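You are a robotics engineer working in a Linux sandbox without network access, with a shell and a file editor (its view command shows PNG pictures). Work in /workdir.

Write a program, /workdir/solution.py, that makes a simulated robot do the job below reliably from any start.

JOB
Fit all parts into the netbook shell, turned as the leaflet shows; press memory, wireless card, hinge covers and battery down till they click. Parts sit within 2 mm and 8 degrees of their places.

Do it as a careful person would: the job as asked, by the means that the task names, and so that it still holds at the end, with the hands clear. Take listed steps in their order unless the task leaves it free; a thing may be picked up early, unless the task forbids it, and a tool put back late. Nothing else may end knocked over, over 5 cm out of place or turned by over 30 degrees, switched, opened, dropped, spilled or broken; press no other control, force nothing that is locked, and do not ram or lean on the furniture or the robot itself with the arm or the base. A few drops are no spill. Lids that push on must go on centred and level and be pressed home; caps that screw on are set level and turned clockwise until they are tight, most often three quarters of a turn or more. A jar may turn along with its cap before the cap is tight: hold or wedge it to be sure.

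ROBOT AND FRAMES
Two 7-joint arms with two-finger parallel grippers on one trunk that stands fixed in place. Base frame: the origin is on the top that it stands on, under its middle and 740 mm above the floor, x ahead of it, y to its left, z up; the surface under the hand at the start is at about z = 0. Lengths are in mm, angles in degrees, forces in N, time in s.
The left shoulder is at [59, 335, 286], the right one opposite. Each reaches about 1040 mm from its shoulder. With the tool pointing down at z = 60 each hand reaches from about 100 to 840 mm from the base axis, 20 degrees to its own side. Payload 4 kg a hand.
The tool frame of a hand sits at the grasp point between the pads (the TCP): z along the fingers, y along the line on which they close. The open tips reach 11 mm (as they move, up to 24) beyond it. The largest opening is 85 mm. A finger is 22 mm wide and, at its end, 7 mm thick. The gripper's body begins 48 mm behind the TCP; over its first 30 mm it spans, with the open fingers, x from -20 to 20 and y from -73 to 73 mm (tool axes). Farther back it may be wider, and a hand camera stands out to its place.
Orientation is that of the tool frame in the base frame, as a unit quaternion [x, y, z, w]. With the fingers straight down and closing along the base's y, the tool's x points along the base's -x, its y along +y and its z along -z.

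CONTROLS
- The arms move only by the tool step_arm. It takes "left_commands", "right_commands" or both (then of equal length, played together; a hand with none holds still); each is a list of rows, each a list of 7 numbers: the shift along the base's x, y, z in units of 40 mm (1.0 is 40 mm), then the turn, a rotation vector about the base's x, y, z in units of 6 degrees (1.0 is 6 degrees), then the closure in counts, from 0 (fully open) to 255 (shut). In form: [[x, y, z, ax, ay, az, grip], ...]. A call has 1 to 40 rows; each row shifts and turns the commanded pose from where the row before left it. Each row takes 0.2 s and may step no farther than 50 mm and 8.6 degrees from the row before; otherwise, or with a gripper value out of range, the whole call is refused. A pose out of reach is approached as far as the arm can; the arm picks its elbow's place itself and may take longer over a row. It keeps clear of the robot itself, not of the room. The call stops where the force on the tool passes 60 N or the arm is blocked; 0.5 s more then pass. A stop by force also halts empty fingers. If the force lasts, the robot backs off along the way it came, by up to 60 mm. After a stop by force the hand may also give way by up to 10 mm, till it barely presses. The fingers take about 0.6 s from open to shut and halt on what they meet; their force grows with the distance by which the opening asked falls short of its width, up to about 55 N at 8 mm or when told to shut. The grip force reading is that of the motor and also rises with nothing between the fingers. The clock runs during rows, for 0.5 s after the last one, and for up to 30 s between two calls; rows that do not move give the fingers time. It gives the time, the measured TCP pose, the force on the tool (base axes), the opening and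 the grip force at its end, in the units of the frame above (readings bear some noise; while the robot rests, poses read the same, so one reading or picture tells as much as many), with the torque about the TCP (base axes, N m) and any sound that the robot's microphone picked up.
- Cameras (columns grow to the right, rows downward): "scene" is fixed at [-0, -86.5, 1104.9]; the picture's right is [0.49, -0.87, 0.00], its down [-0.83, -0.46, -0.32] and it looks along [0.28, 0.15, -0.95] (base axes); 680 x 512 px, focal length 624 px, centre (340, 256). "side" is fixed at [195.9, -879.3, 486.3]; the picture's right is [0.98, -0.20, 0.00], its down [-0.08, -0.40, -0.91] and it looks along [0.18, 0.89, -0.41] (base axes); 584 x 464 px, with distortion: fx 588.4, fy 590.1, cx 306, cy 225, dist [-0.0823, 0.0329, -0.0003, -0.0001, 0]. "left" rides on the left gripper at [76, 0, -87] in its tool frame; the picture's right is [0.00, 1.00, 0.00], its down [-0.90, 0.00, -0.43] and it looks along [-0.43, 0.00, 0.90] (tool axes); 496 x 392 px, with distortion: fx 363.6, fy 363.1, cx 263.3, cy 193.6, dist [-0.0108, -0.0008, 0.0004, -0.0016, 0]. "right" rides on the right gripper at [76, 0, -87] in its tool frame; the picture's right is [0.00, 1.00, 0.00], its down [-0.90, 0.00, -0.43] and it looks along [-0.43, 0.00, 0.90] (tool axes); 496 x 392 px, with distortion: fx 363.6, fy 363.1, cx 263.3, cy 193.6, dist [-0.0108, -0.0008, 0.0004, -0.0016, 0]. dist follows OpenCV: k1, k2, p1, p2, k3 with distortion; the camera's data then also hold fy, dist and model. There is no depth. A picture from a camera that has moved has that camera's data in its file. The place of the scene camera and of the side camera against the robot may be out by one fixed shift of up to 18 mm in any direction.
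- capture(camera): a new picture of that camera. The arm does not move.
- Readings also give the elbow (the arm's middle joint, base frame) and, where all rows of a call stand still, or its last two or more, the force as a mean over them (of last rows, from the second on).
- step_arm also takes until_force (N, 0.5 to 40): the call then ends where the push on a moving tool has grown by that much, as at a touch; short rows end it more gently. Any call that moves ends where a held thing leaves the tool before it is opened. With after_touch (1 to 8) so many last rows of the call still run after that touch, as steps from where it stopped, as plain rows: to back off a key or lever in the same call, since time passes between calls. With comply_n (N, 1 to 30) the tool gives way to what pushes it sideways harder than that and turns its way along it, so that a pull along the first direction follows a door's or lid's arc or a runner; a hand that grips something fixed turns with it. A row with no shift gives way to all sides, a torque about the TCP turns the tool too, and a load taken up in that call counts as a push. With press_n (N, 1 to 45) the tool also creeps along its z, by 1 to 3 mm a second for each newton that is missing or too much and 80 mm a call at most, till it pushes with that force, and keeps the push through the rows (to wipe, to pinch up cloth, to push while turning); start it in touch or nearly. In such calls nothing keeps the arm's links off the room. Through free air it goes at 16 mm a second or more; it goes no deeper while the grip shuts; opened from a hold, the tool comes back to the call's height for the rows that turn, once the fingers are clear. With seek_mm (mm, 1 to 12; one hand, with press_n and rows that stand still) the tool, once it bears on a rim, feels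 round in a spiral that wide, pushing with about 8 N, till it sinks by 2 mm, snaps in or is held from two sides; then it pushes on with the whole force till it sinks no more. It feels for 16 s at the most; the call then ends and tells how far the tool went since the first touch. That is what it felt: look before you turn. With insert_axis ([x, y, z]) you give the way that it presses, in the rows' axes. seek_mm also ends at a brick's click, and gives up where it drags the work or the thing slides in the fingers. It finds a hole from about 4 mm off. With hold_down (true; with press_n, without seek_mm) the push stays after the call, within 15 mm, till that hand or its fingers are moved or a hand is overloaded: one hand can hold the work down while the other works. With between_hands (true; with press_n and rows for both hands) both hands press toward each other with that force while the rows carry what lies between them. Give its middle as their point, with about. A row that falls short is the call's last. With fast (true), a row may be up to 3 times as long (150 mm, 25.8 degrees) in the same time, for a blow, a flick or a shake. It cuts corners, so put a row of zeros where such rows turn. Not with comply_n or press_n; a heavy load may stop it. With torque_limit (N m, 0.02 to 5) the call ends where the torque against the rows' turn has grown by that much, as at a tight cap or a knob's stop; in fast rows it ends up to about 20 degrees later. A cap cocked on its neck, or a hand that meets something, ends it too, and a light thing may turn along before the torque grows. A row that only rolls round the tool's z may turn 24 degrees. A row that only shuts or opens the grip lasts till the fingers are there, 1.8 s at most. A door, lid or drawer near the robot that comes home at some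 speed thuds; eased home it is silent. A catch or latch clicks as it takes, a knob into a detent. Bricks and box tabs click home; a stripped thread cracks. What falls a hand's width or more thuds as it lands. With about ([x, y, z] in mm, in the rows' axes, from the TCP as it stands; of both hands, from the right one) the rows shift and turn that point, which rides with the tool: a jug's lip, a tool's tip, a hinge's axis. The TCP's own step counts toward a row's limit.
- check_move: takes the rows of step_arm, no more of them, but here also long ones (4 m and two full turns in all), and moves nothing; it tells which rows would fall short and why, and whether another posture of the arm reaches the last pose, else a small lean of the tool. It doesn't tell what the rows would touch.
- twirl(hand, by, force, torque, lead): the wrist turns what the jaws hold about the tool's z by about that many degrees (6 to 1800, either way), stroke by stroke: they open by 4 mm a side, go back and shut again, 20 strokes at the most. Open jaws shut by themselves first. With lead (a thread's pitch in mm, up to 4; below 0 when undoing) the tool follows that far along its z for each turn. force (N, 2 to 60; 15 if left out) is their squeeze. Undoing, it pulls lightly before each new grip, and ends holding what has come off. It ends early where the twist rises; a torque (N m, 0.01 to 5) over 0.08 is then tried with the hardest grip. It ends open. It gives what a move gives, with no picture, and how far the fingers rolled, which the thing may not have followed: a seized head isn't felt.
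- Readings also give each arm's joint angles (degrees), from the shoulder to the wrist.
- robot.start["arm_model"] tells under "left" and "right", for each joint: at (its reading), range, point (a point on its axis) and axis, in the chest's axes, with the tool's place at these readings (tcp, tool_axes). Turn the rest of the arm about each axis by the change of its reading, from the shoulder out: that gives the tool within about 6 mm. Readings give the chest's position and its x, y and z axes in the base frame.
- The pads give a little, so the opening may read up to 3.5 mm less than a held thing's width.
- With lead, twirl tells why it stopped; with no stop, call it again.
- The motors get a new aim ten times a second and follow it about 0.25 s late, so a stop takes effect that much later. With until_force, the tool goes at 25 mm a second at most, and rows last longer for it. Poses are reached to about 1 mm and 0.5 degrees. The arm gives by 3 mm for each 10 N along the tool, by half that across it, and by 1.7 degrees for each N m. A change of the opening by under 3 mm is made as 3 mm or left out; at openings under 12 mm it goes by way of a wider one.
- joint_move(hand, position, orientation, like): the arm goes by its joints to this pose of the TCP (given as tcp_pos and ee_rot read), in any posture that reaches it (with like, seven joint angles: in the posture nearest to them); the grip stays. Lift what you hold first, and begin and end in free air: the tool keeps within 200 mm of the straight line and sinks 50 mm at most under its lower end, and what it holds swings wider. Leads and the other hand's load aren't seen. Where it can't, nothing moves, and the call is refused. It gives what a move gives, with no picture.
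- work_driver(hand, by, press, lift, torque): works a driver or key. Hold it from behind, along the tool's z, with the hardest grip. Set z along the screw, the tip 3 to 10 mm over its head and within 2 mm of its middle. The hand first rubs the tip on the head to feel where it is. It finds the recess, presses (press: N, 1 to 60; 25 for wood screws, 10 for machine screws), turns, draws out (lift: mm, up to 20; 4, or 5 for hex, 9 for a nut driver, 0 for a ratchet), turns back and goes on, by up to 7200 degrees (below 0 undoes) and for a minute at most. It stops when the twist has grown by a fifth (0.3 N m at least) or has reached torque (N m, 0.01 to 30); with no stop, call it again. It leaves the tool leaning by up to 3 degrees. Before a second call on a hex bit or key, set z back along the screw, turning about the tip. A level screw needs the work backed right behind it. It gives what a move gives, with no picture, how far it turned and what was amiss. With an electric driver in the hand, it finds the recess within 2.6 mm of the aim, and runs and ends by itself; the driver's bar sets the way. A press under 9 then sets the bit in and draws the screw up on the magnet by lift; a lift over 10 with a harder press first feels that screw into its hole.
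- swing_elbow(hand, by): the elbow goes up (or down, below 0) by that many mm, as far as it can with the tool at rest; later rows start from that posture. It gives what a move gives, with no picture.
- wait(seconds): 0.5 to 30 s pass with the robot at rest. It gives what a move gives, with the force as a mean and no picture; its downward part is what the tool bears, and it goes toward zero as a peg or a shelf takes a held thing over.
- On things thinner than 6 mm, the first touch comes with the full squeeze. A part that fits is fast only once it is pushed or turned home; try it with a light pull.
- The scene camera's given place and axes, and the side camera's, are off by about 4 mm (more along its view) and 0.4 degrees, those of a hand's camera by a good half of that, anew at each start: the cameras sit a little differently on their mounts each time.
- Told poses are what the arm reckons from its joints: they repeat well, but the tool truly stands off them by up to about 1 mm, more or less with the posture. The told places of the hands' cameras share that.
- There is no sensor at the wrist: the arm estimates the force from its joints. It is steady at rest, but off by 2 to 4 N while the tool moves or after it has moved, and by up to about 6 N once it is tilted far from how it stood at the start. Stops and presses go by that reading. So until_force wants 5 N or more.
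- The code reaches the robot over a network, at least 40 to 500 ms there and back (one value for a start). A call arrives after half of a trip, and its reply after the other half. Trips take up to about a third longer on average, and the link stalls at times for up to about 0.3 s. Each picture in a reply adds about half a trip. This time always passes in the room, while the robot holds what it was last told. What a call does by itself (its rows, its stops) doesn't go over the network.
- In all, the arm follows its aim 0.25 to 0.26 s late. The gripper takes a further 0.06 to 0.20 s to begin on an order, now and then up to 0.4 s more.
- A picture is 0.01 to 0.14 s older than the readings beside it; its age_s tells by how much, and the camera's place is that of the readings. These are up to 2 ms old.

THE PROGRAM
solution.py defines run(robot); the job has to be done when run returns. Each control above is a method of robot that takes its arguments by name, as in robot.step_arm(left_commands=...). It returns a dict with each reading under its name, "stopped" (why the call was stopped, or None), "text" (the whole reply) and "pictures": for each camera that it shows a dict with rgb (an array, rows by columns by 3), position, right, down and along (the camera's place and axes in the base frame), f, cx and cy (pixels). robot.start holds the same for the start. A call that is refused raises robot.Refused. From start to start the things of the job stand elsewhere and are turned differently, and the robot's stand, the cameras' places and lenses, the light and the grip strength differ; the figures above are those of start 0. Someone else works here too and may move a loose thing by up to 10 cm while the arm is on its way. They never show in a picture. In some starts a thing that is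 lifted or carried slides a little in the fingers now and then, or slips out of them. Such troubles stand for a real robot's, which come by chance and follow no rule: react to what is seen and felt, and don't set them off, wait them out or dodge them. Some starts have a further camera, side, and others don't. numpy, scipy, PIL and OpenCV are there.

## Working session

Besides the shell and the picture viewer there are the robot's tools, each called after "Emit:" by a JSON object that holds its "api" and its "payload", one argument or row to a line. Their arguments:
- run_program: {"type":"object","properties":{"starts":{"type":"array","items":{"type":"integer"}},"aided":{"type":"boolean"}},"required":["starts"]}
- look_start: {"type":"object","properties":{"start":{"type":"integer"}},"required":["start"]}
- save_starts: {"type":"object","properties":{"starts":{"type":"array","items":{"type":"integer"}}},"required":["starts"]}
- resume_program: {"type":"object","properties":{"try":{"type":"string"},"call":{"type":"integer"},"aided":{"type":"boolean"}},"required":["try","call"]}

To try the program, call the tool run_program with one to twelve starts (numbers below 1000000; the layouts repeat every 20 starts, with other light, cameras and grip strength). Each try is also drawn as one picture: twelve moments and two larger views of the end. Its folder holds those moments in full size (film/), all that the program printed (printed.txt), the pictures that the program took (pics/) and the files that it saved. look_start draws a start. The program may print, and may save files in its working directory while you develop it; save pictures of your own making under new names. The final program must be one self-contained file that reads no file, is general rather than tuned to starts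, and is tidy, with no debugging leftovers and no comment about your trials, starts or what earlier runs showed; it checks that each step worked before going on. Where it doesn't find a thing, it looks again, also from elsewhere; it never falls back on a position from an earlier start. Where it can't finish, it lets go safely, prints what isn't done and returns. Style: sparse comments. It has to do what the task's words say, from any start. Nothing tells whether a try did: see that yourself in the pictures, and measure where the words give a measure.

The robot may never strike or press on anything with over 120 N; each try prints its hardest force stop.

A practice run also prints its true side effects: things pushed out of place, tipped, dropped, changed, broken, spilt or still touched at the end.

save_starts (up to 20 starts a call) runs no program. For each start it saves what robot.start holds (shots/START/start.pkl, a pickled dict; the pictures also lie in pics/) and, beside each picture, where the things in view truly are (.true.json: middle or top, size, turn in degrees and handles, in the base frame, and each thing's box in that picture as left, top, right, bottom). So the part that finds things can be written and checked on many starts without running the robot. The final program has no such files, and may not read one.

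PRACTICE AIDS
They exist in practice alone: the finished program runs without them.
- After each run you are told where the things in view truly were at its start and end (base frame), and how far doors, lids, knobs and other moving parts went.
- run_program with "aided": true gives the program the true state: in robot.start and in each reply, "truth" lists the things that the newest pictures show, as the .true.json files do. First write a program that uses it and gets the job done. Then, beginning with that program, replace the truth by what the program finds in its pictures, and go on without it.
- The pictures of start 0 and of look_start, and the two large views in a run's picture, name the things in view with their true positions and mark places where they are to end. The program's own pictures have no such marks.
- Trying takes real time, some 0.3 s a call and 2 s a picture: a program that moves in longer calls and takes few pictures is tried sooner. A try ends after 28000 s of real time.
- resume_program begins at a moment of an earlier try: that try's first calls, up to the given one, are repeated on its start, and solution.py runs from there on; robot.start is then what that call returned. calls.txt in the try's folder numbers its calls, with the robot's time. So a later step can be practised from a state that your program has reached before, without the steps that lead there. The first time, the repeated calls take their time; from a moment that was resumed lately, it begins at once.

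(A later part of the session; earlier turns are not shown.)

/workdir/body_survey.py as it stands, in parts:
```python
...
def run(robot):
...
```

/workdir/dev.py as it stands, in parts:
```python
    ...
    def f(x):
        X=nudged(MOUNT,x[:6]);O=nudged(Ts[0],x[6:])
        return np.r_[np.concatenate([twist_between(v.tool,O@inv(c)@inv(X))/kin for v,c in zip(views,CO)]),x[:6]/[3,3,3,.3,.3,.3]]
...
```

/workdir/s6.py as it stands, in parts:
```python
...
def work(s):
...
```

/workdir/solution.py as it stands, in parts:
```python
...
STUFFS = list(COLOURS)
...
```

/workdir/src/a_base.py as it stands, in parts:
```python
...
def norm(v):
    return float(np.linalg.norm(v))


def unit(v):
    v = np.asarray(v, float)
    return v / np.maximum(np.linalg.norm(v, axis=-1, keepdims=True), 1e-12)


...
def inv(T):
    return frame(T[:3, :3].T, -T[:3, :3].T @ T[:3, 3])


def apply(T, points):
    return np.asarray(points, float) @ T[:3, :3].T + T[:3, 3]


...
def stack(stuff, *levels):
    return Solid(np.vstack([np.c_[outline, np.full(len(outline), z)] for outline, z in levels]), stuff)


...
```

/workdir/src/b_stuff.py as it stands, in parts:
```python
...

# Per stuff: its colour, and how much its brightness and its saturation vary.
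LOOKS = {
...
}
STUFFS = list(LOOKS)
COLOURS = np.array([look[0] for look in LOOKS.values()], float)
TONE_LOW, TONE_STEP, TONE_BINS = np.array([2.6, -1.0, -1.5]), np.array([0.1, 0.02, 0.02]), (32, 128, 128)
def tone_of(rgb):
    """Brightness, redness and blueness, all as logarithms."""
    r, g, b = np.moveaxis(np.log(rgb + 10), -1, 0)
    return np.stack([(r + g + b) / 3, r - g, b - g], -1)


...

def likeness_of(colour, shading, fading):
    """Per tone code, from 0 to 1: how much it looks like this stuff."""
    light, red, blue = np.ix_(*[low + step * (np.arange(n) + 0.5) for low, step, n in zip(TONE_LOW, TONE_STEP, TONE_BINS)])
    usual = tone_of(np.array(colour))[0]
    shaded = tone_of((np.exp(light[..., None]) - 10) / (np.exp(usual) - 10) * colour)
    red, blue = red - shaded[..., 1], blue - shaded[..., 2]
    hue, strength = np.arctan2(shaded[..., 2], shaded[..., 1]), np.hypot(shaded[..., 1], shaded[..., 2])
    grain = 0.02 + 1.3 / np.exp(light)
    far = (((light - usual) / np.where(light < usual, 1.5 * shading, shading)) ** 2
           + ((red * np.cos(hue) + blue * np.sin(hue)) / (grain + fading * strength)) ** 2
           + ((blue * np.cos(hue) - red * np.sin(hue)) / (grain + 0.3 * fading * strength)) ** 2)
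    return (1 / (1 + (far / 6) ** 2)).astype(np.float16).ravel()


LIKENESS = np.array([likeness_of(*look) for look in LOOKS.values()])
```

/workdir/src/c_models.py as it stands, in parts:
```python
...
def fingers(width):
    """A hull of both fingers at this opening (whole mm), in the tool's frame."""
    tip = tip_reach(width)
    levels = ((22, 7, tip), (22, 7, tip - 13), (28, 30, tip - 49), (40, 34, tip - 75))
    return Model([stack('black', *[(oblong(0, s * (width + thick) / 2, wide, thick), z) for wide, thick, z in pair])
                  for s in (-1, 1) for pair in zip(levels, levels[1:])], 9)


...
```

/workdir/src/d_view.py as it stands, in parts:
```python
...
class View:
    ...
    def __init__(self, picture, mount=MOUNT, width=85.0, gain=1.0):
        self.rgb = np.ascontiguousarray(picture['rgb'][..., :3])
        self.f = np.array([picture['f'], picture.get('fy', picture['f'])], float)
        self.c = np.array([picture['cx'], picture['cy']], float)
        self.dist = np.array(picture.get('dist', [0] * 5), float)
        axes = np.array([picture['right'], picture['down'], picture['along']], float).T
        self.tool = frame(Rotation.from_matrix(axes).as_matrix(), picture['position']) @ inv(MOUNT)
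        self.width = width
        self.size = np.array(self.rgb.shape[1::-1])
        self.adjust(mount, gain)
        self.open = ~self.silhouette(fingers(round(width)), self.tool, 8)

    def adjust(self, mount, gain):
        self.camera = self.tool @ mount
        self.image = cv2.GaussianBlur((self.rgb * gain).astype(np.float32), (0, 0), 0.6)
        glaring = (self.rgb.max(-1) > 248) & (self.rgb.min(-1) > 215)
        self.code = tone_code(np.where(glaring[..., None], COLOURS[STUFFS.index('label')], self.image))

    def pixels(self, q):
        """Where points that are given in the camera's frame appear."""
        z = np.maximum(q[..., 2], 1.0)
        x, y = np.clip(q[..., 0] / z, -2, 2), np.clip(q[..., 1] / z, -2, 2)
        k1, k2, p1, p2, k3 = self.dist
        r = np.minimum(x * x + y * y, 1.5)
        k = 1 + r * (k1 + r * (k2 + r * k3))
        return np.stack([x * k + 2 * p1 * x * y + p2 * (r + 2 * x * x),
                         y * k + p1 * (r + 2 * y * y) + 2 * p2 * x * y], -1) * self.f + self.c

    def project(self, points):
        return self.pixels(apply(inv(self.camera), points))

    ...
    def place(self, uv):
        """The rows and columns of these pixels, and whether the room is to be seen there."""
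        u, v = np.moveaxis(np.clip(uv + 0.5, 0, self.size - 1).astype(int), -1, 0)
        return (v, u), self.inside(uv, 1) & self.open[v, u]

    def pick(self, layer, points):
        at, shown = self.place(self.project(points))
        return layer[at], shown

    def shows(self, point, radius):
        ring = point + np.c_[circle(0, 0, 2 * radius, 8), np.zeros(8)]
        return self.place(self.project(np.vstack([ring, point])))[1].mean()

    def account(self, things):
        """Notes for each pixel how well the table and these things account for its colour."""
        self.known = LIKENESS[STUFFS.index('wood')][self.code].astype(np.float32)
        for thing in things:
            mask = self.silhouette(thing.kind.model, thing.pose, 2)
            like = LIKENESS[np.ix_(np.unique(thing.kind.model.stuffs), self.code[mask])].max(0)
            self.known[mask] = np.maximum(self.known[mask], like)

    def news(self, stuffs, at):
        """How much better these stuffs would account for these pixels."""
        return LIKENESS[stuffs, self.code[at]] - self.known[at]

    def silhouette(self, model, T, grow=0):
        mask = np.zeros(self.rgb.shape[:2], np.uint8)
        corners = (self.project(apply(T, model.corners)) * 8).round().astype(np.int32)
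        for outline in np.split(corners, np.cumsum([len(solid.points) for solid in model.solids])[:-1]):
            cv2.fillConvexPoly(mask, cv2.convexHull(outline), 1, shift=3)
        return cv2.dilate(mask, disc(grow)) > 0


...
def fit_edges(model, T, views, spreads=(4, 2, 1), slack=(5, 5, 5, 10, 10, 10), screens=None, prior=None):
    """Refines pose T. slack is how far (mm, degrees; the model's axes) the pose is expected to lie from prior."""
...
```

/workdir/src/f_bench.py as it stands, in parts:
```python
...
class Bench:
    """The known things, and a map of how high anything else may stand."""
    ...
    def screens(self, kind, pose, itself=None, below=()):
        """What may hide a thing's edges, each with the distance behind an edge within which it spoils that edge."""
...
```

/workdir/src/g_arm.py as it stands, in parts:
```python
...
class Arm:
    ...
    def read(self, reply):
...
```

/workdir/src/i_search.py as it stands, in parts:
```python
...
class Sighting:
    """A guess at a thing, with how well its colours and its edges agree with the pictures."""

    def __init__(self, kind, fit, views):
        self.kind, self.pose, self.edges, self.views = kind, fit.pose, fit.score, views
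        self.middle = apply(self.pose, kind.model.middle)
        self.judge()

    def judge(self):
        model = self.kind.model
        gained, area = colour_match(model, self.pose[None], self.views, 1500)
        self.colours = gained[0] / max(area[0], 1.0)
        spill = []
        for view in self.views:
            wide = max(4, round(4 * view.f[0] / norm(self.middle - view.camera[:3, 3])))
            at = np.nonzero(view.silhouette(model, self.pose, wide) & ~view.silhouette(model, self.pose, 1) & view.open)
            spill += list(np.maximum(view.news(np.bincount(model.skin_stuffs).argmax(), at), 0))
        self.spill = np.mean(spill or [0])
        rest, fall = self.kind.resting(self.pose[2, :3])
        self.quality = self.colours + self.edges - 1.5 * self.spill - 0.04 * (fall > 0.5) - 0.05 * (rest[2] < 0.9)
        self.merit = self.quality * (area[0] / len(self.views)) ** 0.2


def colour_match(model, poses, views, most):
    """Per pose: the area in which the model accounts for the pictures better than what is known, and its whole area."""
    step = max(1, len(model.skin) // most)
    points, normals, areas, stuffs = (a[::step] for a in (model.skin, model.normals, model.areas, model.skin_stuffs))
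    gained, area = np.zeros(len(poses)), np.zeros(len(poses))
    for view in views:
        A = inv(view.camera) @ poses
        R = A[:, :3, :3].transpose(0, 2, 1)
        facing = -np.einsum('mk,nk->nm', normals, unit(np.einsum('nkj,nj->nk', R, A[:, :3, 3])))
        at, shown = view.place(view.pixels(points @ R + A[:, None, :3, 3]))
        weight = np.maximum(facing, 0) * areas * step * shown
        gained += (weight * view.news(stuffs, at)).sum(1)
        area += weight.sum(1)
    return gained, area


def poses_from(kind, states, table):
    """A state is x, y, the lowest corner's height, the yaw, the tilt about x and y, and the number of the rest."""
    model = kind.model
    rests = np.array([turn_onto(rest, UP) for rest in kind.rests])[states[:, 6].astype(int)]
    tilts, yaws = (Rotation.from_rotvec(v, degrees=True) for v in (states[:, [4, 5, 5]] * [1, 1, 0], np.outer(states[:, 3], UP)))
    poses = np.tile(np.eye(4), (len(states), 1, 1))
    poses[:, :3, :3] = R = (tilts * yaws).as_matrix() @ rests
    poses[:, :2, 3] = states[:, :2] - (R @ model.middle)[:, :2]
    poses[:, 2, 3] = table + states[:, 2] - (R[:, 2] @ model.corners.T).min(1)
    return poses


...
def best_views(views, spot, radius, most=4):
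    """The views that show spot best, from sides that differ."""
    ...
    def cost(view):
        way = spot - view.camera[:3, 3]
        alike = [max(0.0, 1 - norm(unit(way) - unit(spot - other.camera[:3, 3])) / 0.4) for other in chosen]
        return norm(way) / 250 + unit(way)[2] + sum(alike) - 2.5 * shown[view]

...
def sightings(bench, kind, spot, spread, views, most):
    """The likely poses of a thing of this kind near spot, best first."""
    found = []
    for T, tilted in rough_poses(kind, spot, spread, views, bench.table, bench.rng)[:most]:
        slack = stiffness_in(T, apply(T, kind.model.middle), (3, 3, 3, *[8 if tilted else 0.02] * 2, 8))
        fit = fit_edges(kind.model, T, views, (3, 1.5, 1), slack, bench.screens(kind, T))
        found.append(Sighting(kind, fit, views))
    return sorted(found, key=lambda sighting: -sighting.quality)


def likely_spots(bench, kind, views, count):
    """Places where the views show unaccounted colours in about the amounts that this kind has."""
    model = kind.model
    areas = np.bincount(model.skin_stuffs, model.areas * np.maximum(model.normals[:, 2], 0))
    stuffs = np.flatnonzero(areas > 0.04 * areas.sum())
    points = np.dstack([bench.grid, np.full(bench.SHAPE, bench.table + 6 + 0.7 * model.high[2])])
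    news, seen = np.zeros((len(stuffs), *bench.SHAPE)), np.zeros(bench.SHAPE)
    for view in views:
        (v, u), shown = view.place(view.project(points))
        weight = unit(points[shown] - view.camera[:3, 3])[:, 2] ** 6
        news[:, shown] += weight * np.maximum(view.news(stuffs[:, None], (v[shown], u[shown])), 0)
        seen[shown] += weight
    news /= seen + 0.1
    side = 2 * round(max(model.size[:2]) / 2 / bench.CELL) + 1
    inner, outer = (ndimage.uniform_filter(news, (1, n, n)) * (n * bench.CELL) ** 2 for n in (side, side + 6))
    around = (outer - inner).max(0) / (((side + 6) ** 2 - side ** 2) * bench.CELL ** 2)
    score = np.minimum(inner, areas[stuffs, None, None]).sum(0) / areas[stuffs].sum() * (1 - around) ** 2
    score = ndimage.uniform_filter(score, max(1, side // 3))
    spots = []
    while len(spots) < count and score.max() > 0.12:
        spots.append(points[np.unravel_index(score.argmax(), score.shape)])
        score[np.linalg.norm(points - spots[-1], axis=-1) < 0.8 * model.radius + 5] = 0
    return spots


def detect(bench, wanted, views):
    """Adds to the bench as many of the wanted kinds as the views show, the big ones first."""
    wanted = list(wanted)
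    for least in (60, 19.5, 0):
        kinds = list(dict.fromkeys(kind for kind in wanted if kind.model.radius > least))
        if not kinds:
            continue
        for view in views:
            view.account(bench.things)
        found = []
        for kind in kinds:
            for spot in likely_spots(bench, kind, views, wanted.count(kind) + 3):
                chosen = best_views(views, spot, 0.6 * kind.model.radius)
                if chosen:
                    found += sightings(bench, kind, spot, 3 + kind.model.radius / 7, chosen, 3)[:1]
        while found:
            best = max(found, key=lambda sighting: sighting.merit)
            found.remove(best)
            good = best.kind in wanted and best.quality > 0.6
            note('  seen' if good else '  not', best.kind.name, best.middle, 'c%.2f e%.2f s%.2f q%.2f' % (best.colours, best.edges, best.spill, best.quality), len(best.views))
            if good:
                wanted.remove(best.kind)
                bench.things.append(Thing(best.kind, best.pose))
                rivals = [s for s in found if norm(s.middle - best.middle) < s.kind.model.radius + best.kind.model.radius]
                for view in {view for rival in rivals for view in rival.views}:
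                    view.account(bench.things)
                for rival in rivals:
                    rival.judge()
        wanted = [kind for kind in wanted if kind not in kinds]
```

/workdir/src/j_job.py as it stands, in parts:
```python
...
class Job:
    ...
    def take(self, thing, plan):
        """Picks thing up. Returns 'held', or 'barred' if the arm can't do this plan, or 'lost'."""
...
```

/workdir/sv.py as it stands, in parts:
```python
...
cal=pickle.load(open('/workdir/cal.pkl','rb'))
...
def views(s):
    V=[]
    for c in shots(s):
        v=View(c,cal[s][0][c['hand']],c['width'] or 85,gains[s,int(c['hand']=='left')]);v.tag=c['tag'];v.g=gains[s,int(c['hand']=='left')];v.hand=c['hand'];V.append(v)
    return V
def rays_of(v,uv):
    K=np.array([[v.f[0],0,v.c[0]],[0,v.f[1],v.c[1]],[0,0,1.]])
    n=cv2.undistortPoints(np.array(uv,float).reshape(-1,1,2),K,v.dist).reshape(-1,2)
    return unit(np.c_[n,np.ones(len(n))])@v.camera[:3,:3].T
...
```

View /workdir/v/a.png

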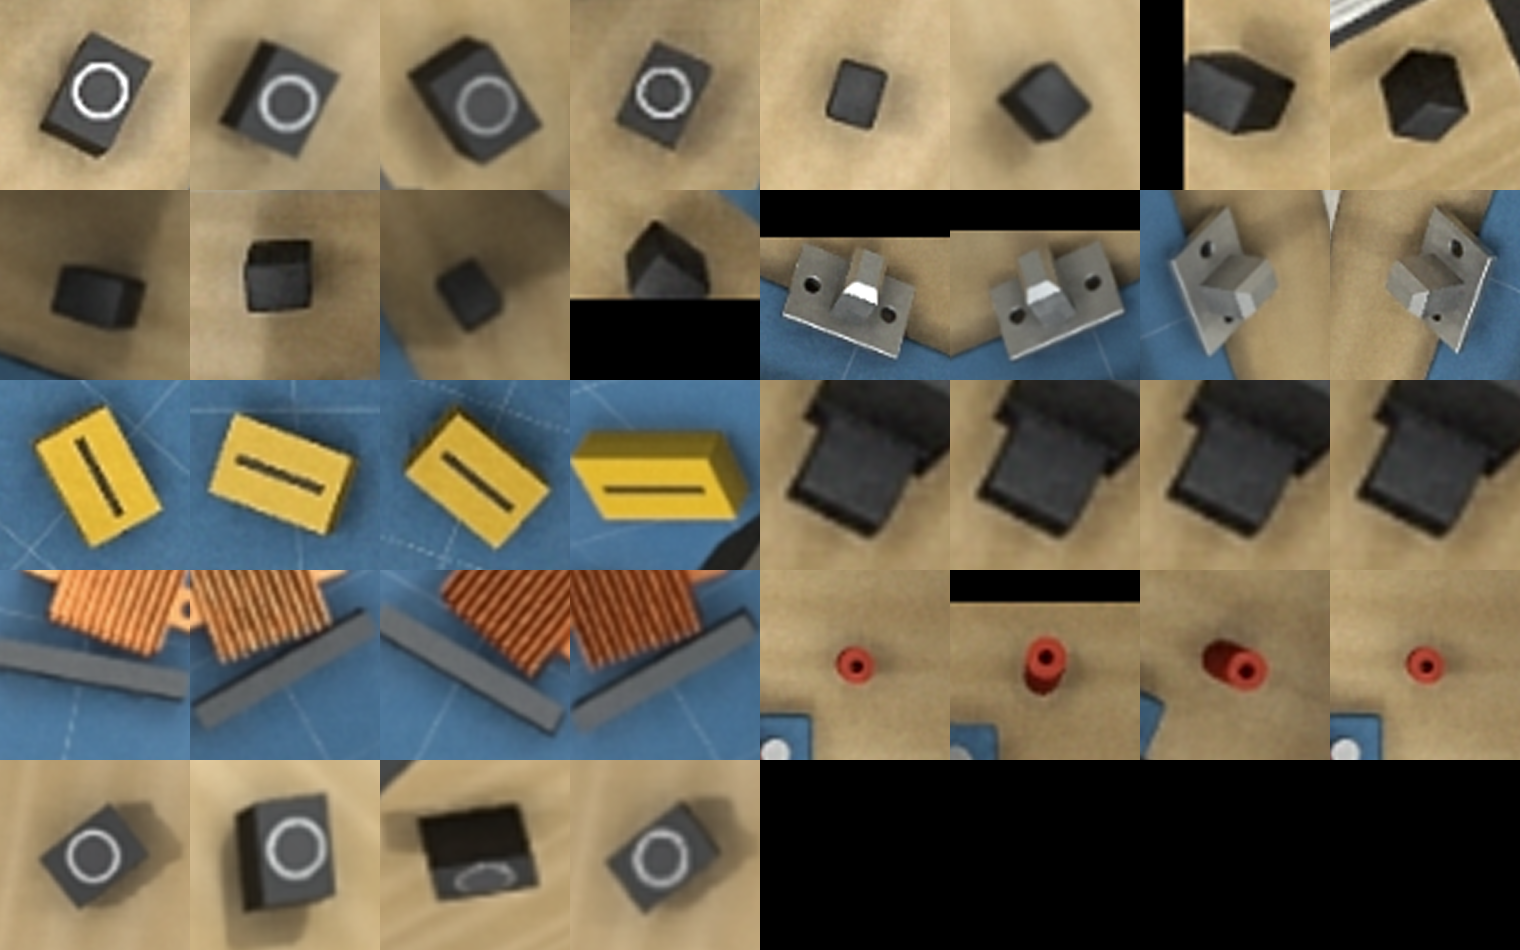

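```bash
cd /workdir && export OMP_NUM_THREADS=1 OPENBLAS_NUM_THREADS=1; cat > s8.py <<'EOF'
from sv import *
for s in (0,1,7,15,18):
    V=[v for v in views(s) if v.tag=='survey'];S=cal[s][1][0];b=Bench([])
    xs=np.arange(-400,400,1.);ys=np.arange(-260,220,1.);P=apply(S,np.stack(np.meshgrid(xs,ys,[0.]),-1)[:,:,0])
    n=0;m=0
    for v in V:
        c,sh=v.pick(v.code,P);n=n+sh;m=m+sh*LIKENESS[STUFFS.index('mat')][c].astype(float)
    m=m/np.maximum(n,1)
    a=np.median(m[(ys>-150)&(ys<110)],0);a2=np.percentile(m[:,(xs>-330)&(xs<330)],75,axis=1)
    print(s,xs[a>.5][[0,-1]],ys[a2>.5][[0,-1]])
EOF
python3 s8.py
```

```text
0 [-348.  348.] [-185.  122.]
1 [-347.  348.] [-185.  122.]
7 [-348.  347.] [-186.  122.]
15 [-348.  347.] [-186.  121.]
18 [-348.  346.] [-185.  121.]
```

```bash
cd /workdir && export OMP_NUM_THREADS=1 OPENBLAS_NUM_THREADS=1; python3 - <<'EOF'
p='/workdir/src/b_stuff.py';s=open(p).read()
old=s[s.index("# Per stuff"):s.index("STUFFS = ")]
new='''# Per stuff: its colour, how much darker and brighter light and shade make it, and how much its saturation varies.
LOOKS = {
    'black': ((61, 60, 58), 0.25, 1.4, 0.03), 'white': ((208, 207, 199), 0.55, 1.2, 0.01),
    'grey': ((104, 103, 101), 0.45, 1.15, 0.03), 'metal': ((186, 185, 183), 0.45, 1.4, 0.05),
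    'green': ((55, 102, 66), 0.5, 1.25, 0.13), 'gold': ((212, 183, 95), 0.6, 1.2, 0.11),
    'red': ((168, 58, 50), 0.35, 1.2, 0.25), 'purple': ((122, 70, 142), 0.35, 1.2, 0.15),
    'yellow': ((212, 176, 54), 0.4, 1.15, 0.19), 'orange': ((216, 132, 54), 0.5, 1.15, 0.19),
    'copper': ((135, 74, 40), 0.35, 1.7, 0.17), 'blue': ((70, 98, 160), 0.5, 1.2, 0.1),
    'mat': ((75, 112, 142), 0.5, 1.25, 0.04), 'wood': ((184, 162, 122), 0.42, 1.25, 0.04),
    'hole': ((46, 45, 43), 0.2, 1.7, 0.05), 'label': ((215, 214, 207), 0.55, 1.2, 0.01),
    'print': ((131, 130, 128), 0.4, 1.7, 0.01),
}
'''
s=s.replace(old,new)
old=s[s.index("def likeness_of"):s.index("    return (1 / (1 + (far")]
new='''def likeness_of(colour, darkest, brightest, spread):
    """Per tone code, from 0 to 1: how much it looks like this stuff."""
    light, red, blue = np.ix_(*[low + step * (np.arange(n) + 0.5) for low, step, n in zip(TONE_LOW, TONE_STEP, TONE_BINS)])
    low, usual, high = tone_of(np.outer([darkest, 1, brightest], colour))[:, 0]
    shaded = tone_of((np.exp(light[..., None]) - 10) / (np.exp(usual) - 10) * colour)
    red, blue, hue = red - shaded[..., 1], blue - shaded[..., 2], np.arctan2(shaded[..., 2], shaded[..., 1])
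    grain = 0.02 + 1.3 / np.exp(light)
    far = (((light - np.clip(light, low, high)) / 0.1) ** 2
           + ((red * np.cos(hue) + blue * np.sin(hue)) / (grain + spread)) ** 2
           + ((blue * np.cos(hue) - red * np.sin(hue)) / (grain + 0.3 * spread)) ** 2)
'''
s=s.replace(old,new);open(p,'w').write(s)

p='/workdir/src/i_search.py';s=open(p).read()
s=s.replace("""    def __init__(self, kind, fit, views):
        self.kind, self.pose, self.edges, self.views = kind, fit.pose, fit.score, views
""","""    def __init__(self, kind, pose, edges, views):
        self.kind, self.pose, self.edges, self.views = kind, pose, edges, views
""")
s=s.replace("""    found = []
    for T, tilted in rough_poses""","""    fits = []
    for T, tilted in rough_poses""")
s=s.replace("""        fit = fit_edges(kind.model, T, views, (3, 1.5, 1), slack, bench.screens(kind, T))
        found.append(Sighting(kind, fit, views))
""","""        fits.append(fit_edges(kind.model, T, views, (3, 1.5, 1), slack, bench.screens(kind, T)))
    length = max([1] + [fit.count for fit in fits])
    found = [Sighting(kind, fit.pose, 0.3 + (fit.score - 0.3) * fit.count / length, views) for fit in fits]
""")
s=s.replace("self.merit = self.quality * (area[0] / len(self.views)) ** 0.2","self.merit = (self.quality - 0.4 * (len(self.views) < 2)) * (area[0] / len(self.views)) ** 0.2")
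s=s.replace("return norm(way) / 250 + unit(way)[2] + sum(alike) - 2.5 * shown[view]","return norm(way) / 300 + 2 * unit(way)[2] + sum(alike) - 4 * shown[view]")
s=s.replace("best_views(views, spot, 0.6 * kind.model.radius)","best_views(views, spot, 0.8 * kind.model.radius + 5)")
s=s.replace("""    news, seen = np.zeros((len(stuffs), *bench.SHAPE)), np.zeros(bench.SHAPE)
""","""    news, seen = np.zeros((len(stuffs) + 1, *bench.SHAPE)), np.zeros(bench.SHAPE)
""").replace("""        news[:, shown] += weight * np.maximum(view.news(stuffs[:, None], (v[shown], u[shown])), 0)
""","""        at = v[shown], u[shown]
        news[:, shown] += weight * np.vstack([np.maximum(view.news(stuffs[:, None], at), 0), view.known[at]])
""").replace("news /= seen + 0.1","news /= seen + 0.2")
s=s.replace("""    around = (outer - inner).max(0) / (((side + 6) ** 2 - side ** 2) * bench.CELL ** 2)
    score = np.minimum(inner, areas[stuffs, None, None]).sum(0) / areas[stuffs].sum() * (1 - around) ** 2
""","""    clear = (outer - inner)[-1] / (((side + 6) ** 2 - side ** 2) * bench.CELL ** 2)
    score = np.minimum(inner[:-1], areas[stuffs, None, None]).sum(0) / areas[stuffs].sum() * clear ** 2
""").replace("score.max() > 0.12","score.max() > 0.08").replace("wanted.count(kind) + 3","wanted.count(kind) + 4")
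s=s.replace("3 + kind.model.radius / 7, chosen, 3)","3 + kind.model.radius / 7, chosen, 4)")
open(p,'w').write(s)
EOF
time python3 s6.py 0 2 3 12
```

```text
== 0 mat [ -0.91 -31.25  -0.05] t87
  off main board [ 1.5  1.7 -2.2] yaw -0 tilt 0/0
  off coin cell [ 0.6  0.8 -3.7] yaw 0 tilt 0/0
  off drive buffer [-0.6 -1.1 -3. ] yaw 0 tilt 90/0
  rest: battery [194.  46.  17.] t0; m strip [420. 214.  11.] t10; oam pad [ 439. -299.   11.] t0; e cover [ 139. -294.    9.] t0; e cover [115. 123.   7.] t90
  weakest hinge cover c0.25 e0.57 s0.00 q0.76; foam strip c0.50 e0.53 s0.00 q0.99 | best rejected card reader [ 351. -198.   14.] c-0.02 e0.86 s0.00 q0.79; hinge [198. 312.   9.] c0.63 e0.31 s0.00 q0.89
== 2 mat [ -0.41 -32.3    0.19] t87
  off drive buffer [-0.5  1.3 -2.8] yaw 0 tilt 90/0
  rest: battery [191.  44.  18.] t0; e cover [ 129. -180.    8.] t90; e cover [ 249. -364.   10.] t0
  weakest drive buffer c0.52 e0.39 s0.00 q0.85; hinge cover c0.48 e0.52 s0.06 q0.91 | best rejected battery [191.  44.  19.] c-0.04 e0.78 s0.00 q0.74; hinge [186. 262.  23.] c0.49 e0.34 s0.01 q0.78
== 3 mat [ -0.74 -32.06   0.01] t89
  off coin cell [-0.5 -0.5  0. ] yaw 0 tilt 15/0
  off drive buffer [-0.3  1.2  1.1] yaw 0 tilt 90/0
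  off drive buffer [ 0.1  1.9 -3.5] yaw 0 tilt 90/0
  rest: battery [245.  68.  19.] t0; oam pad [ 489. -300.   12.] t0; e cover [ 171. -166.    7.] t90; e cover [ 231. -188.   15.] t86
  weakest drive buffer c0.46 e0.37 s0.01 q0.77; hinge cover c0.34 e0.57 s0.01 q0.81 | best rejected card reader [ 426. -209.   13.] c-0.04 e0.76 s0.00 q0.67; card reader [ 426. -209.   13.] c-0.10 e0.78 s0.00 q0.68
== 12 mat [  0.78 -32.16  -0.08] t88
  off card reader [-0.3  0.  -1.3] yaw 76 tilt 180/0
  off charging inlet [-0.   1.   0.9] yaw -0 tilt 0/90
  off drive buffer [ 0.1 -0.6 -0.8] yaw 0 tilt 88/0
  off hinge cover [-1.  -0.3 -1.5] yaw -7 tilt 91/0
  rest: battery [201.   0.  19.] t0; oam pad [ 438. -299.   11.] t9;  buffer [ 288. -357.    5.] t90; e cover [ 151. -153.    8.] t90
  weakest hinge cover c0.21 e0.63 s0.00 q0.75; drive buffer c0.43 e0.47 s0.00 q0.81 | best rejected hinge [ 437. -304.    3.] c0.49 e0.29 s0.00 q0.73; flash drive [ 435. -205.   13.] c-0.10 e0.84 s0.00 q0.74
real	2m57.058s
user	4m57.217s
sys	0m11.678s
```

```bash
cd /workdir && export OMP_NUM_THREADS=1 OPENBLAS_NUM_THREADS=1; python3 -c "
import s6,cProfile,pstats
cProfile.run('s6.work(0)','v/prof')
pstats.Stats('v/prof').sort_stats('cumtime').print_stats(28)
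" | grep -v '^$' | cut -c1-150 | tail -30; python3 -c "
from sv import *
V=views(0)
for p in((115,122,9),(137,-295,9),(126,272,8)):
  p=np.array(p,float)
  for v in best_views(V,p,12):
    u=v.project(p).astype(int);print(p,[tuple(v.image[u[1]+d,u[0]].astype(int).tolist()) for d in range(-9,10,3)],[round(float(LIKENESS[0][v.code[u[1]+d,u[0]]]),1) for d in range(-9,10,3)])
"
```

```text
   List reduced from 492 to 28 due to restriction <28>
   ncalls  tottime  percall  cumtime  percall filename:lineno(function)
        1    0.000    0.000   86.510   86.510 {built-in method builtins.exec}
        1    0.001    0.001   86.509   86.509 <string>:1(<module>)
        1    0.001    0.001   86.508   86.508 /workdir/s6.py:6(work)
        1    0.024    0.024   85.361   85.361 /workdir/src/i_search.py:139(detect)
       90    0.013    0.000   75.666    0.841 /workdir/src/i_search.py:102(sightings)
       90    0.465    0.005   58.267    0.647 /workdir/src/i_search.py:56(rough_poses)
     1444    8.917    0.006   55.529    0.038 /workdir/src/i_search.py:28(colour_match)
     8087    3.368    0.000   21.272    0.003 /workdir/src/d_view.py:44(place)
    48734   18.004    0.000   20.629    0.000 /workdir/src/d_view.py:28(pixels)
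      311    0.420    0.001   15.784    0.051 /workdir/src/d_view.py:163(fit_edges)
    11735    3.564    0.000   13.179    0.001 /workdir/src/d_view.py:41(inside)
   369331   12.045    0.000   12.045    0.000 {method 'reduce' of 'numpy.ufunc' objects}
    11735    0.033    0.000    9.615    0.001 {method 'all' of 'numpy.ndarray' objects}
     3648    0.789    0.000    8.061    0.002 /workdir/src/d_view.py:91(__init__)
     7419    7.854    0.001    7.854    0.001 /workdir/src/d_view.py:65(news)
       17    1.268    0.075    7.329    0.431 /workdir/src/i_search.py:113(likely_spots)
   111174    0.082    0.000    5.042    0.000 {method 'clip' of 'numpy.ndarray' objects}
    21834    1.095    0.000    4.875    0.000 /workdir/src/d_view.py:143(match)
     6694    0.021    0.000    3.685    0.001 /workdir/src/d_view.py:38(project)
    18515    3.295    0.000    3.295    0.000 {built-in method numpy._core._multiarray_umath.c_einsum}
     3639    0.805    0.000    2.861    0.001 /workdir/src/d_view.py:127(measure)
      364    0.125    0.000    2.195    0.006 /workdir/src/i_search.py:13(judge)
    12300    1.053    0.000    1.903    0.000 /workdir/src/a_base.py:198(cast)
[115. 122.   9.] [(100, 89, 69), (75, 74, 73), (79, 80, 79), (80, 82, 80), (76, 76, 76), (72, 74, 71), (136, 124, 102)] [0.3, 1.0, 1.0, 1.0, 1.0, 1.0, 0.1]
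[115. 122.   9.] [(176, 156, 121), (63, 59, 49), (79, 81, 81), (76, 78, 79), (77, 79, 79), (72, 74, 73), (41, 40, 39)] [0.0, 0.7, 1.0, 1.0, 1.0, 1.0, 1.0]
[115. 122.   9.] [(150, 133, 102), (69, 68, 64), (82, 82, 83), (76, 78, 79), (76, 76, 76), (47, 46, 45), (42, 38, 32)] [0.0, 1.0, 1.0, 1.0, 1.0, 1.0, 0.8]
[115. 122.   9.] [(123, 109, 80), (48, 46, 42), (64, 65, 64), (66, 67, 66), (58, 58, 57), (54, 53, 49), (145, 129, 100)] [0.1, 1.0, 1.0, 1.0, 1.0, 1.0, 0.1]
[ 137. -295.    9.] [(83, 72, 52), (75, 66, 49), (31, 28, 23), (37, 37, 37), (38, 39, 38), (38, 38, 38), (39, 36, 32)] [0.1, 0.2, 0.8, 1.0, 1.0, 1.0, 1.0]
[ 137. -295.    9.] [(31, 26, 18), (30, 28, 23), (52, 52, 49), (57, 57, 56), (54, 54, 54), (51, 46, 40), (123, 107, 80)] [0.3, 0.9, 1.0, 1.0, 1.0, 0.8, 0.1]
[ 137. -295.    9.] [(92, 79, 56), (83, 72, 53), (34, 30, 24), (33, 32, 31), (38, 38, 37), (44, 44, 43), (47, 42, 33)] [0.1, 0.2, 0.8, 1.0, 1.0, 1.0, 0.5]Traceback (most recent call last):
  File "<string>", line 7, in <module>
    u=v.project(p).astype(int);print(p,[tuple(v.image[u[1]+d,u[0]].astype(int).tolist()) for d in range(-9,10,3)],[round(float(LIKENESS[0][v.code[u[1]+d,u[0]]]),1) for d in range(-9,10,3)])
                                              ~~~~~~~^^^^^^^^^^^^^
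IndexError: index 394 is out of bounds for axis 0 with size 392
```

```bash
cd /workdir && export OMP_NUM_THREADS=1 OPENBLAS_NUM_THREADS=1; python3 - <<'EOF'
p='/workdir/src/b_stuff.py';s=open(p).read()
s=s.replace("np.float16","np.float32");open(p,'w').write(s)
p='/workdir/src/d_view.py';s=open(p).read()
old=s[s.index("    def pixels(self, q):"):s.index("    def shows(")]
new='''    def columns_and_rows(self, x, y, z):
        z = np.maximum(z, 0.5 * (np.abs(x) + np.abs(y)) + 1e-3)
        x, y = x / z, y / z
        k1, k2, p1, p2, k3 = self.dist
        r = np.minimum(x * x + y * y, 1.5)
        k = 1 + r * (k1 + r * (k2 + r * k3)) + 2 * (p1 * y + p2 * x)
        return (x * k + p2 * r) * float(self.f[0]) + float(self.c[0]), (y * k + p1 * r) * float(self.f[1]) + float(self.c[1])

    def pixels(self, q):
        """Where points that are given in the camera's frame appear."""
        return np.stack(self.columns_and_rows(*np.moveaxis(q, -1, 0)), -1)

    def project(self, points):
        return self.pixels(apply(inv(self.camera), points))

    def inside(self, uv, margin=3):
        return ((uv >= margin) & (uv <= self.size - 1 - margin)).all(-1)

    def index(self, x, y, z):
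        """The numbers of the pixels in which points of the camera's frame appear; those outside fall on the border."""
        (u, v), (columns, rows) = self.columns_and_rows(x, y, z), self.size.tolist()
        return (v + 0.5).clip(0, rows - 1).astype(np.int32) * columns + (u + 0.5).clip(0, columns - 1).astype(np.int32)

    def find(self, points):
        return self.index(*np.moveaxis(apply(inv(self.camera), points), -1, 0))

    def pick(self, layer, points):
        """The values of a layer of this picture where points appear, and whether they do appear."""
        at = self.find(points)
        return layer.reshape(-1, *layer.shape[2:])[at], self.open.take(at)

'''
s=s.replace(old,new)
s=s.replace("self.dist = np.array(picture.get('dist', [0] * 5), float)","self.dist = [float(k) for k in picture.get('dist', [0] * 5)]")
s=s.replace("self.open = ~self.silhouette(fingers(round(width)), self.tool, 8)","self.open = np.pad(~self.silhouette(fingers(round(width)), self.tool, 8)[1:-1, 1:-1], 1)")
s=s.replace("return self.place(self.project(np.vstack([ring, point])))[1].mean()","return self.open.take(self.find(np.vstack([ring, point]))).mean()")
s=s.replace("[self.code].astype(np.float32)","[self.code]")
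s=s.replace("return LIKENESS[stuffs, self.code[at]] - self.known[at]","return LIKENESS.take(stuffs * LIKENESS.shape[1] + self.code.take(at)) - self.known.take(at)")
open(p,'w').write(s)
p='/workdir/src/i_search.py';s=open(p).read()
s=s.replace("at = np.nonzero(view.sil","at = np.flatnonzero(view.sil")
old=s[s.index("    step = max(1, len(model.skin) // most)"):s.index("def poses_from")]
new='''    step = max(1, len(model.skin) // most)
    points = np.c_[model.skin, np.ones(len(model.skin))][::step].T.astype(np.float32)
    faces = (model.normals * model.areas[:, None] * step)[::step].T.astype(np.float32)
    gained, area = np.zeros(len(poses)), np.zeros(len(poses))
    for view in views:
        A = (inv(view.camera) @ poses).astype(np.float32)
        to_eye = -unit(np.einsum('njk,nj->nk', A[:, :3, :3], A[:, :3, 3])).astype(np.float32)
        at = view.index(*(A[:, k] @ points for k in range(3)))
        weight = np.maximum(to_eye @ faces, 0) * view.open.take(at)
        gained += (weight * view.news(model.skin_stuffs[::step], at)).sum(1)
        area += weight.sum(1)
    return gained, area


'''
s=s.replace(old,new)
s=s.replace("""        (v, u), shown = view.place(view.project(points))
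""","""        at = view.find(points)
        shown = view.open.take(at)
""").replace("""        at = v[shown], u[shown]
        news[:, shown] += weight * np.vstack([np.maximum(view.news(stuffs[:, None], at), 0), view.known[at]])
""","""        news[:, shown] += weight * np.vstack([np.maximum(view.news(stuffs[:, None], at[shown]), 0), view.known.take(at[shown])])
""")
s=s.replace("fit_edges(kind.model, T, views, (3, 1.5, 1), slack,","fit_edges(kind.model, T, views, (5, 3, 1.5, 1)[kind.model.radius < 30:], slack,")
open(p,'w').write(s)
p='/workdir/sv.py';s=open(p).read()
s=s.replace("K,v.dist)","K,np.array(v.dist))");open(p,'w').write(s)
EOF
time python3 s6.py > v/det.txt 2>&1; grep -v weakest v/det.txt | cut -c1-220
```

```text
== 0 mat [ -0.91 -31.25  -0.05] t33
  off main board [ 1.5  1.7 -2.2] yaw -0 tilt 0/0
  off coin cell [ 0.7  1.4 -2.9] yaw 0 tilt 12/0
  off drive buffer [-0.6 -1.1 -3. ] yaw 0 tilt 90/0
  rest: battery [194.  46.  17.] t0; m strip [420. 214.  10.] t4; oam pad [ 439. -299.   11.] t0; e cover [ 139. -294.    9.] t0; e cover [115. 123.   7.] t90
== 1 mat [  0.76 -31.59  -0.24] t34
  off card reader [0.1 0.3 0.1] yaw -8 tilt 180/0
  off charging inlet [ 0.3  1.1 -0.8] yaw -24 tilt 180/0
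  off drive buffer [ 2.2 -0.4 -1.6] yaw 0 tilt 80/0
  rest: battery [ 517. -595.   10.] t0; oam pad [ 805. -396.   10.] t2; e cover [ 692. -594.   15.] t90; e cover [ 334. -472.    7.] t90
== 2 mat [ -0.41 -32.3    0.19] t33
  off drive buffer [-0.5  1.3 -2.8] yaw 0 tilt 90/0
  rest: battery [191.  44.  18.] t0; e cover [ 129. -180.    8.] t90; e cover [ 248. -362.    9.] t24
== 3 mat [ -0.74 -32.06   0.01] t33
  off coin cell [-0.6 -0.6  0.1] yaw 0 tilt 15/0
  off drive buffer [-0.3  1.2  1.1] yaw 0 tilt 90/0
  rest: battery [245.  68.  19.] t0; oam pad [ 489. -300.   12.] t0; e cover [ 171. -166.    7.] t90; e cover [ 231. -188.   15.] t86
== 4 mat [ -0.51 -31.09   0.23] t34
  off drive buffer [ 1.2 -1.  -0.2] yaw 0 tilt 90/0
  off drive buffer [0.7 0.7 1.1] yaw 0 tilt 90/0
  rest: battery [202. -44.  18.] t6; oam pad [ 490. -349.   14.] t15; e cover [ 271. -398.   17.] t0; e cover [ 295. -228.   18.] t5
== 5 mat [ -0.53 -31.97   0.05] t36
  off coin cell [-0.3 -0.7  4.7] yaw 0 tilt 13/0
  off speaker [-0.4  0.3  4.5] yaw 1 tilt 14/15
  off drive buffer [-1.1 -0.5 -4.3] yaw 0 tilt 75/0
  off speaker [0.5 0.5 5.1] yaw -0 tilt 0/0
  off drive buffer [-0.6  1.9  0.8] yaw 0 tilt 90/0
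  rest: battery [135. -39.  10.] t0; oam pad [ 490. -300.   11.] t0; e cover [ 195. -291.    5.] t0; e cover [164. 125.  11.] t96
== 6 mat [ -1.49 -31.5   -0.08] t35
  off coin cell [ 0.3 -0.3 -0.8] yaw 0 tilt 16/0
  off heat sink [ 0.4 -0.9  0.1] yaw 0 tilt 7/0
  off charging inlet [ 0.3  0.9 -0.8] yaw 85 tilt 180/0
  off drive buffer [ 0.5  0.9 -2.4] yaw 0 tilt 84/0
  off drive buffer [-0.4  0.3  0.6] yaw 0 tilt 87/0
  rest: battery [195. -84.  16.] t5; oam pad [ 489. -399.   13.] t9; e cover [ 228. -301.   16.] t0; e cover [ 254. -425.   17.] t9
== 7 mat [ -0.42 -32.09   0.11] t35
  off coin cell [-0.9 -0.5  0.8] yaw 0 tilt 13/0
  off card reader [-0.6 -0.8  0.6] yaw -24 tilt 180/0
  off charging inlet [ 0.3  0.1 -1. ] yaw -54 tilt 180/0
  off drive buffer [-0.4  0.5 -4.2] yaw 0 tilt 90/0
  rest: battery [ 199. -101.   17.] t1; oam pad [ 439. -400.   13.] t0; e cover [  93. -131.    7.] t0
== 8 mat [  0.25 -31.43   0.03] t34
  off drive buffer [-0.1 -0.7 -2.5] yaw 0 tilt 90/0
  off drive buffer [ 0.  -0.9  2.1] yaw 0 tilt 90/0
  rest: battery [204. -17.  19.] t0; oam pad [ 438. -300.   13.] t8; e cover [ 236. -314.   16.] t4; e cover [ 196. -288.   17.] t89
== 9 mat [  0.26 -31.71   0.12] t33
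  off charging inlet [ 1.1 -0.6 -0.8] yaw -61 tilt 180/0
  off drive buffer [ 1.3 -2.7 -2.8] yaw 0 tilt 81/0
  off drive buffer [1.8 0.2 0.9] yaw 0 tilt 90/0
  rest: battery [223.  21.  18.] t0; oam pad [ 490. -300.   11.] t5; e cover [ 225. -198.   12.] t0; e cover [285. -20.  16.] t7
== 10 mat [ -0.65 -30.81   0.07] t34
  off charging inlet [ 1.4 -0.3 -0.5] yaw -19 tilt 180/0
  off drive buffer [ 0.7  0.7 -0.6] yaw 0 tilt 90/0
  off drive buffer [ 1.8  0.1 -1.7] yaw 0 tilt 90/0
  rest: battery [ 213. -100.   18.] t7; oam pad [ 490. -349.   12.] t5; e cover [ 153. -228.    9.] t5; e cover [ 235. -372.   15.] t90
== 11 mat [ -0.57 -32.75  -0.04] t31
  off charging inlet [-0.8  1.7 -0.9] yaw 26 tilt 180/0
  off drive buffer [-0.9  1.1 -1.9] yaw 0 tilt 82/0
  off drive buffer [-0.7  1.1 -3.2] yaw 0 tilt 93/0
  off memory module [-1.6  0.3 -5.6] yaw 0 tilt 0/0
  rest: battery [147. -92.   9.] t0; oam pad [ 488. -348.   13.] t0; e cover [ 153. -224.   10.] t97; e cover [ 301. -227.   18.] t90
== 12 mat [  0.78 -32.16  -0.08] t33
  off card reader [-0.3  0.  -1.3] yaw 76 tilt 180/0
  off charging inlet [-0.   1.   0.9] yaw -0 tilt 0/90
  off drive buffer [ 0.1 -0.6 -0.8] yaw 0 tilt 88/0
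  off hinge cover [-0.9 -0.3 -1.5] yaw -6 tilt 91/0
  rest: battery [201.   0.  19.] t0; oam pad [ 438. -299.   11.] t9;  buffer [ 288. -357.    5.] t90; e cover [ 151. -153.    8.] t90
== 13 mat [  0.65 -32.8   -0.08] t38
  off card reader [-0.4 -0.4 -0.9] yaw 16 tilt 180/0
  off charging inlet [-0.5 -0.5 -0.1] yaw 16 tilt 180/0
  off drive buffer [ 0.  -0.6 -2.7] yaw 0 tilt 97/0
  off drive buffer [0.2 1.6 3.6] yaw 0 tilt 101/0
  rest: battery [192.   6.  17.] t5; oam pad [ 488. -300.   11.] t5; e cover [ 357. -376.    8.] t0; e cover [ 178. -347.    6.] t86
== 14 mat [ -0.11 -31.12  -0.06] t34
  off charging inlet [ 0.9 -0.1 -0.5] yaw -12 tilt 180/0
  off drive buffer [ 0.4  1.2 -3.9] yaw 0 tilt 90/0
  off drive buffer [ 0.3 -0.8 -3.1] yaw 0 tilt 97/0
  rest: battery [226. -50.  20.] t0; oam pad [ 489. -350.   10.] t9; e cover [ 150. -293.    8.] t0; e cover [ 114. -106.    8.] t3
== 15 mat [ -0.09 -32.51   0.04] t36
  off coin cell [-1.2 -0.4  1.2] yaw 0 tilt 14/0
  off charging inlet [-1.2 -0.5  1.5] yaw -85 tilt 180/0
  off drive buffer [-1.7  0.9 -2.2] yaw 0 tilt 90/0
  off drive buffer [-0.4 -1.   0.8] yaw 0 tilt 90/0
  rest: battery [ 260. -316.   20.] t0; m strip [467. -38.  14.] t0; oam pad [ 488. -551.   12.] t0; e cover [ 189. -245.    8.] t0; e cover [ 101. -476.    8.] t4
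== 16 mat [ -0.31 -32.15  -0.16] t30
  off coin cell [ 0.6  0.6 -0.7] yaw 0 tilt 14/0
  off drive buffer [-1.2  1.1  1.2] yaw 0 tilt 90/0
  off drive buffer [-0.1 -0.   1. ] yaw 0 tilt 90/0
  rest: battery [251. -99.  17.] t0; m strip [470. 114.  11.] t0; oam pad [ 488. -399.   12.] t5; e cover [ 290. -417.   17.] t0; e cover [ 173. -165.    9.] t7
== 17 mat [ -0.94 -31.46  -0.12] t34
  MISSING coin cell [246.0, 265.0, 18.0] tilt 0
  off charging inlet [-0.3  0.4 -0.7] yaw 25 tilt 180/0
  off drive buffer [0.2 0.  0.2] yaw 0 tilt 90/0
  off drive buffer [ 0.4  0.1 -2.5] yaw 0 tilt 90/0
  MISSING hinge [533.0, -383.0, 14.0] tilt 31
  rest: battery [  98. -171.   16.] t0; hinge [250. 261.  13.] t134; oam pad [ 489. -351.   12.] t0; e cover [ 259. -393.   18.] t90; e cover [150.  36.   6.] t89
== 18 mat [ -0.81 -32.02  -0.06] t35
  off coin cell [-0.2 -0.2  1.8] yaw 0 tilt 11/0
  off card reader [-0.4  1.8  0.6] yaw -67 tilt 180/0
  off drive buffer [-0.2  0.3  0.4] yaw 0 tilt 90/0
  rest: battery [251.   1.  18.] t0; oam pad [ 488. -297.   12.] t8; e cover [ 296. -170.   16.] t0; e cover [134. -45.  10.] t6
== 19 mat [  0.76 -31.36  -0.01] t34
  off coin cell [ 0.2 -1.3  1.7] yaw 0 tilt 11/0
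  off card reader [ 1.  -1.7  0.2] yaw -2 tilt 180/0
  off drive buffer [-0.2 -2.1 -0.9] yaw 0 tilt 90/0
  off memory module [ 0.1 -1.   3.2] yaw -0 tilt 0/0
  off wireless card [ 0.3 -1.1  4.1] yaw 0 tilt 0/0
  rest: battery [206.   8.  17.] t9; oam pad [ 490. -351.   11.] t0; e cover [ 203. -346.    8.] t0; e cover [ 267. -429.   11.] t85
real	5m47.607s
user	9m33.796s
sys	0m39.154s
```

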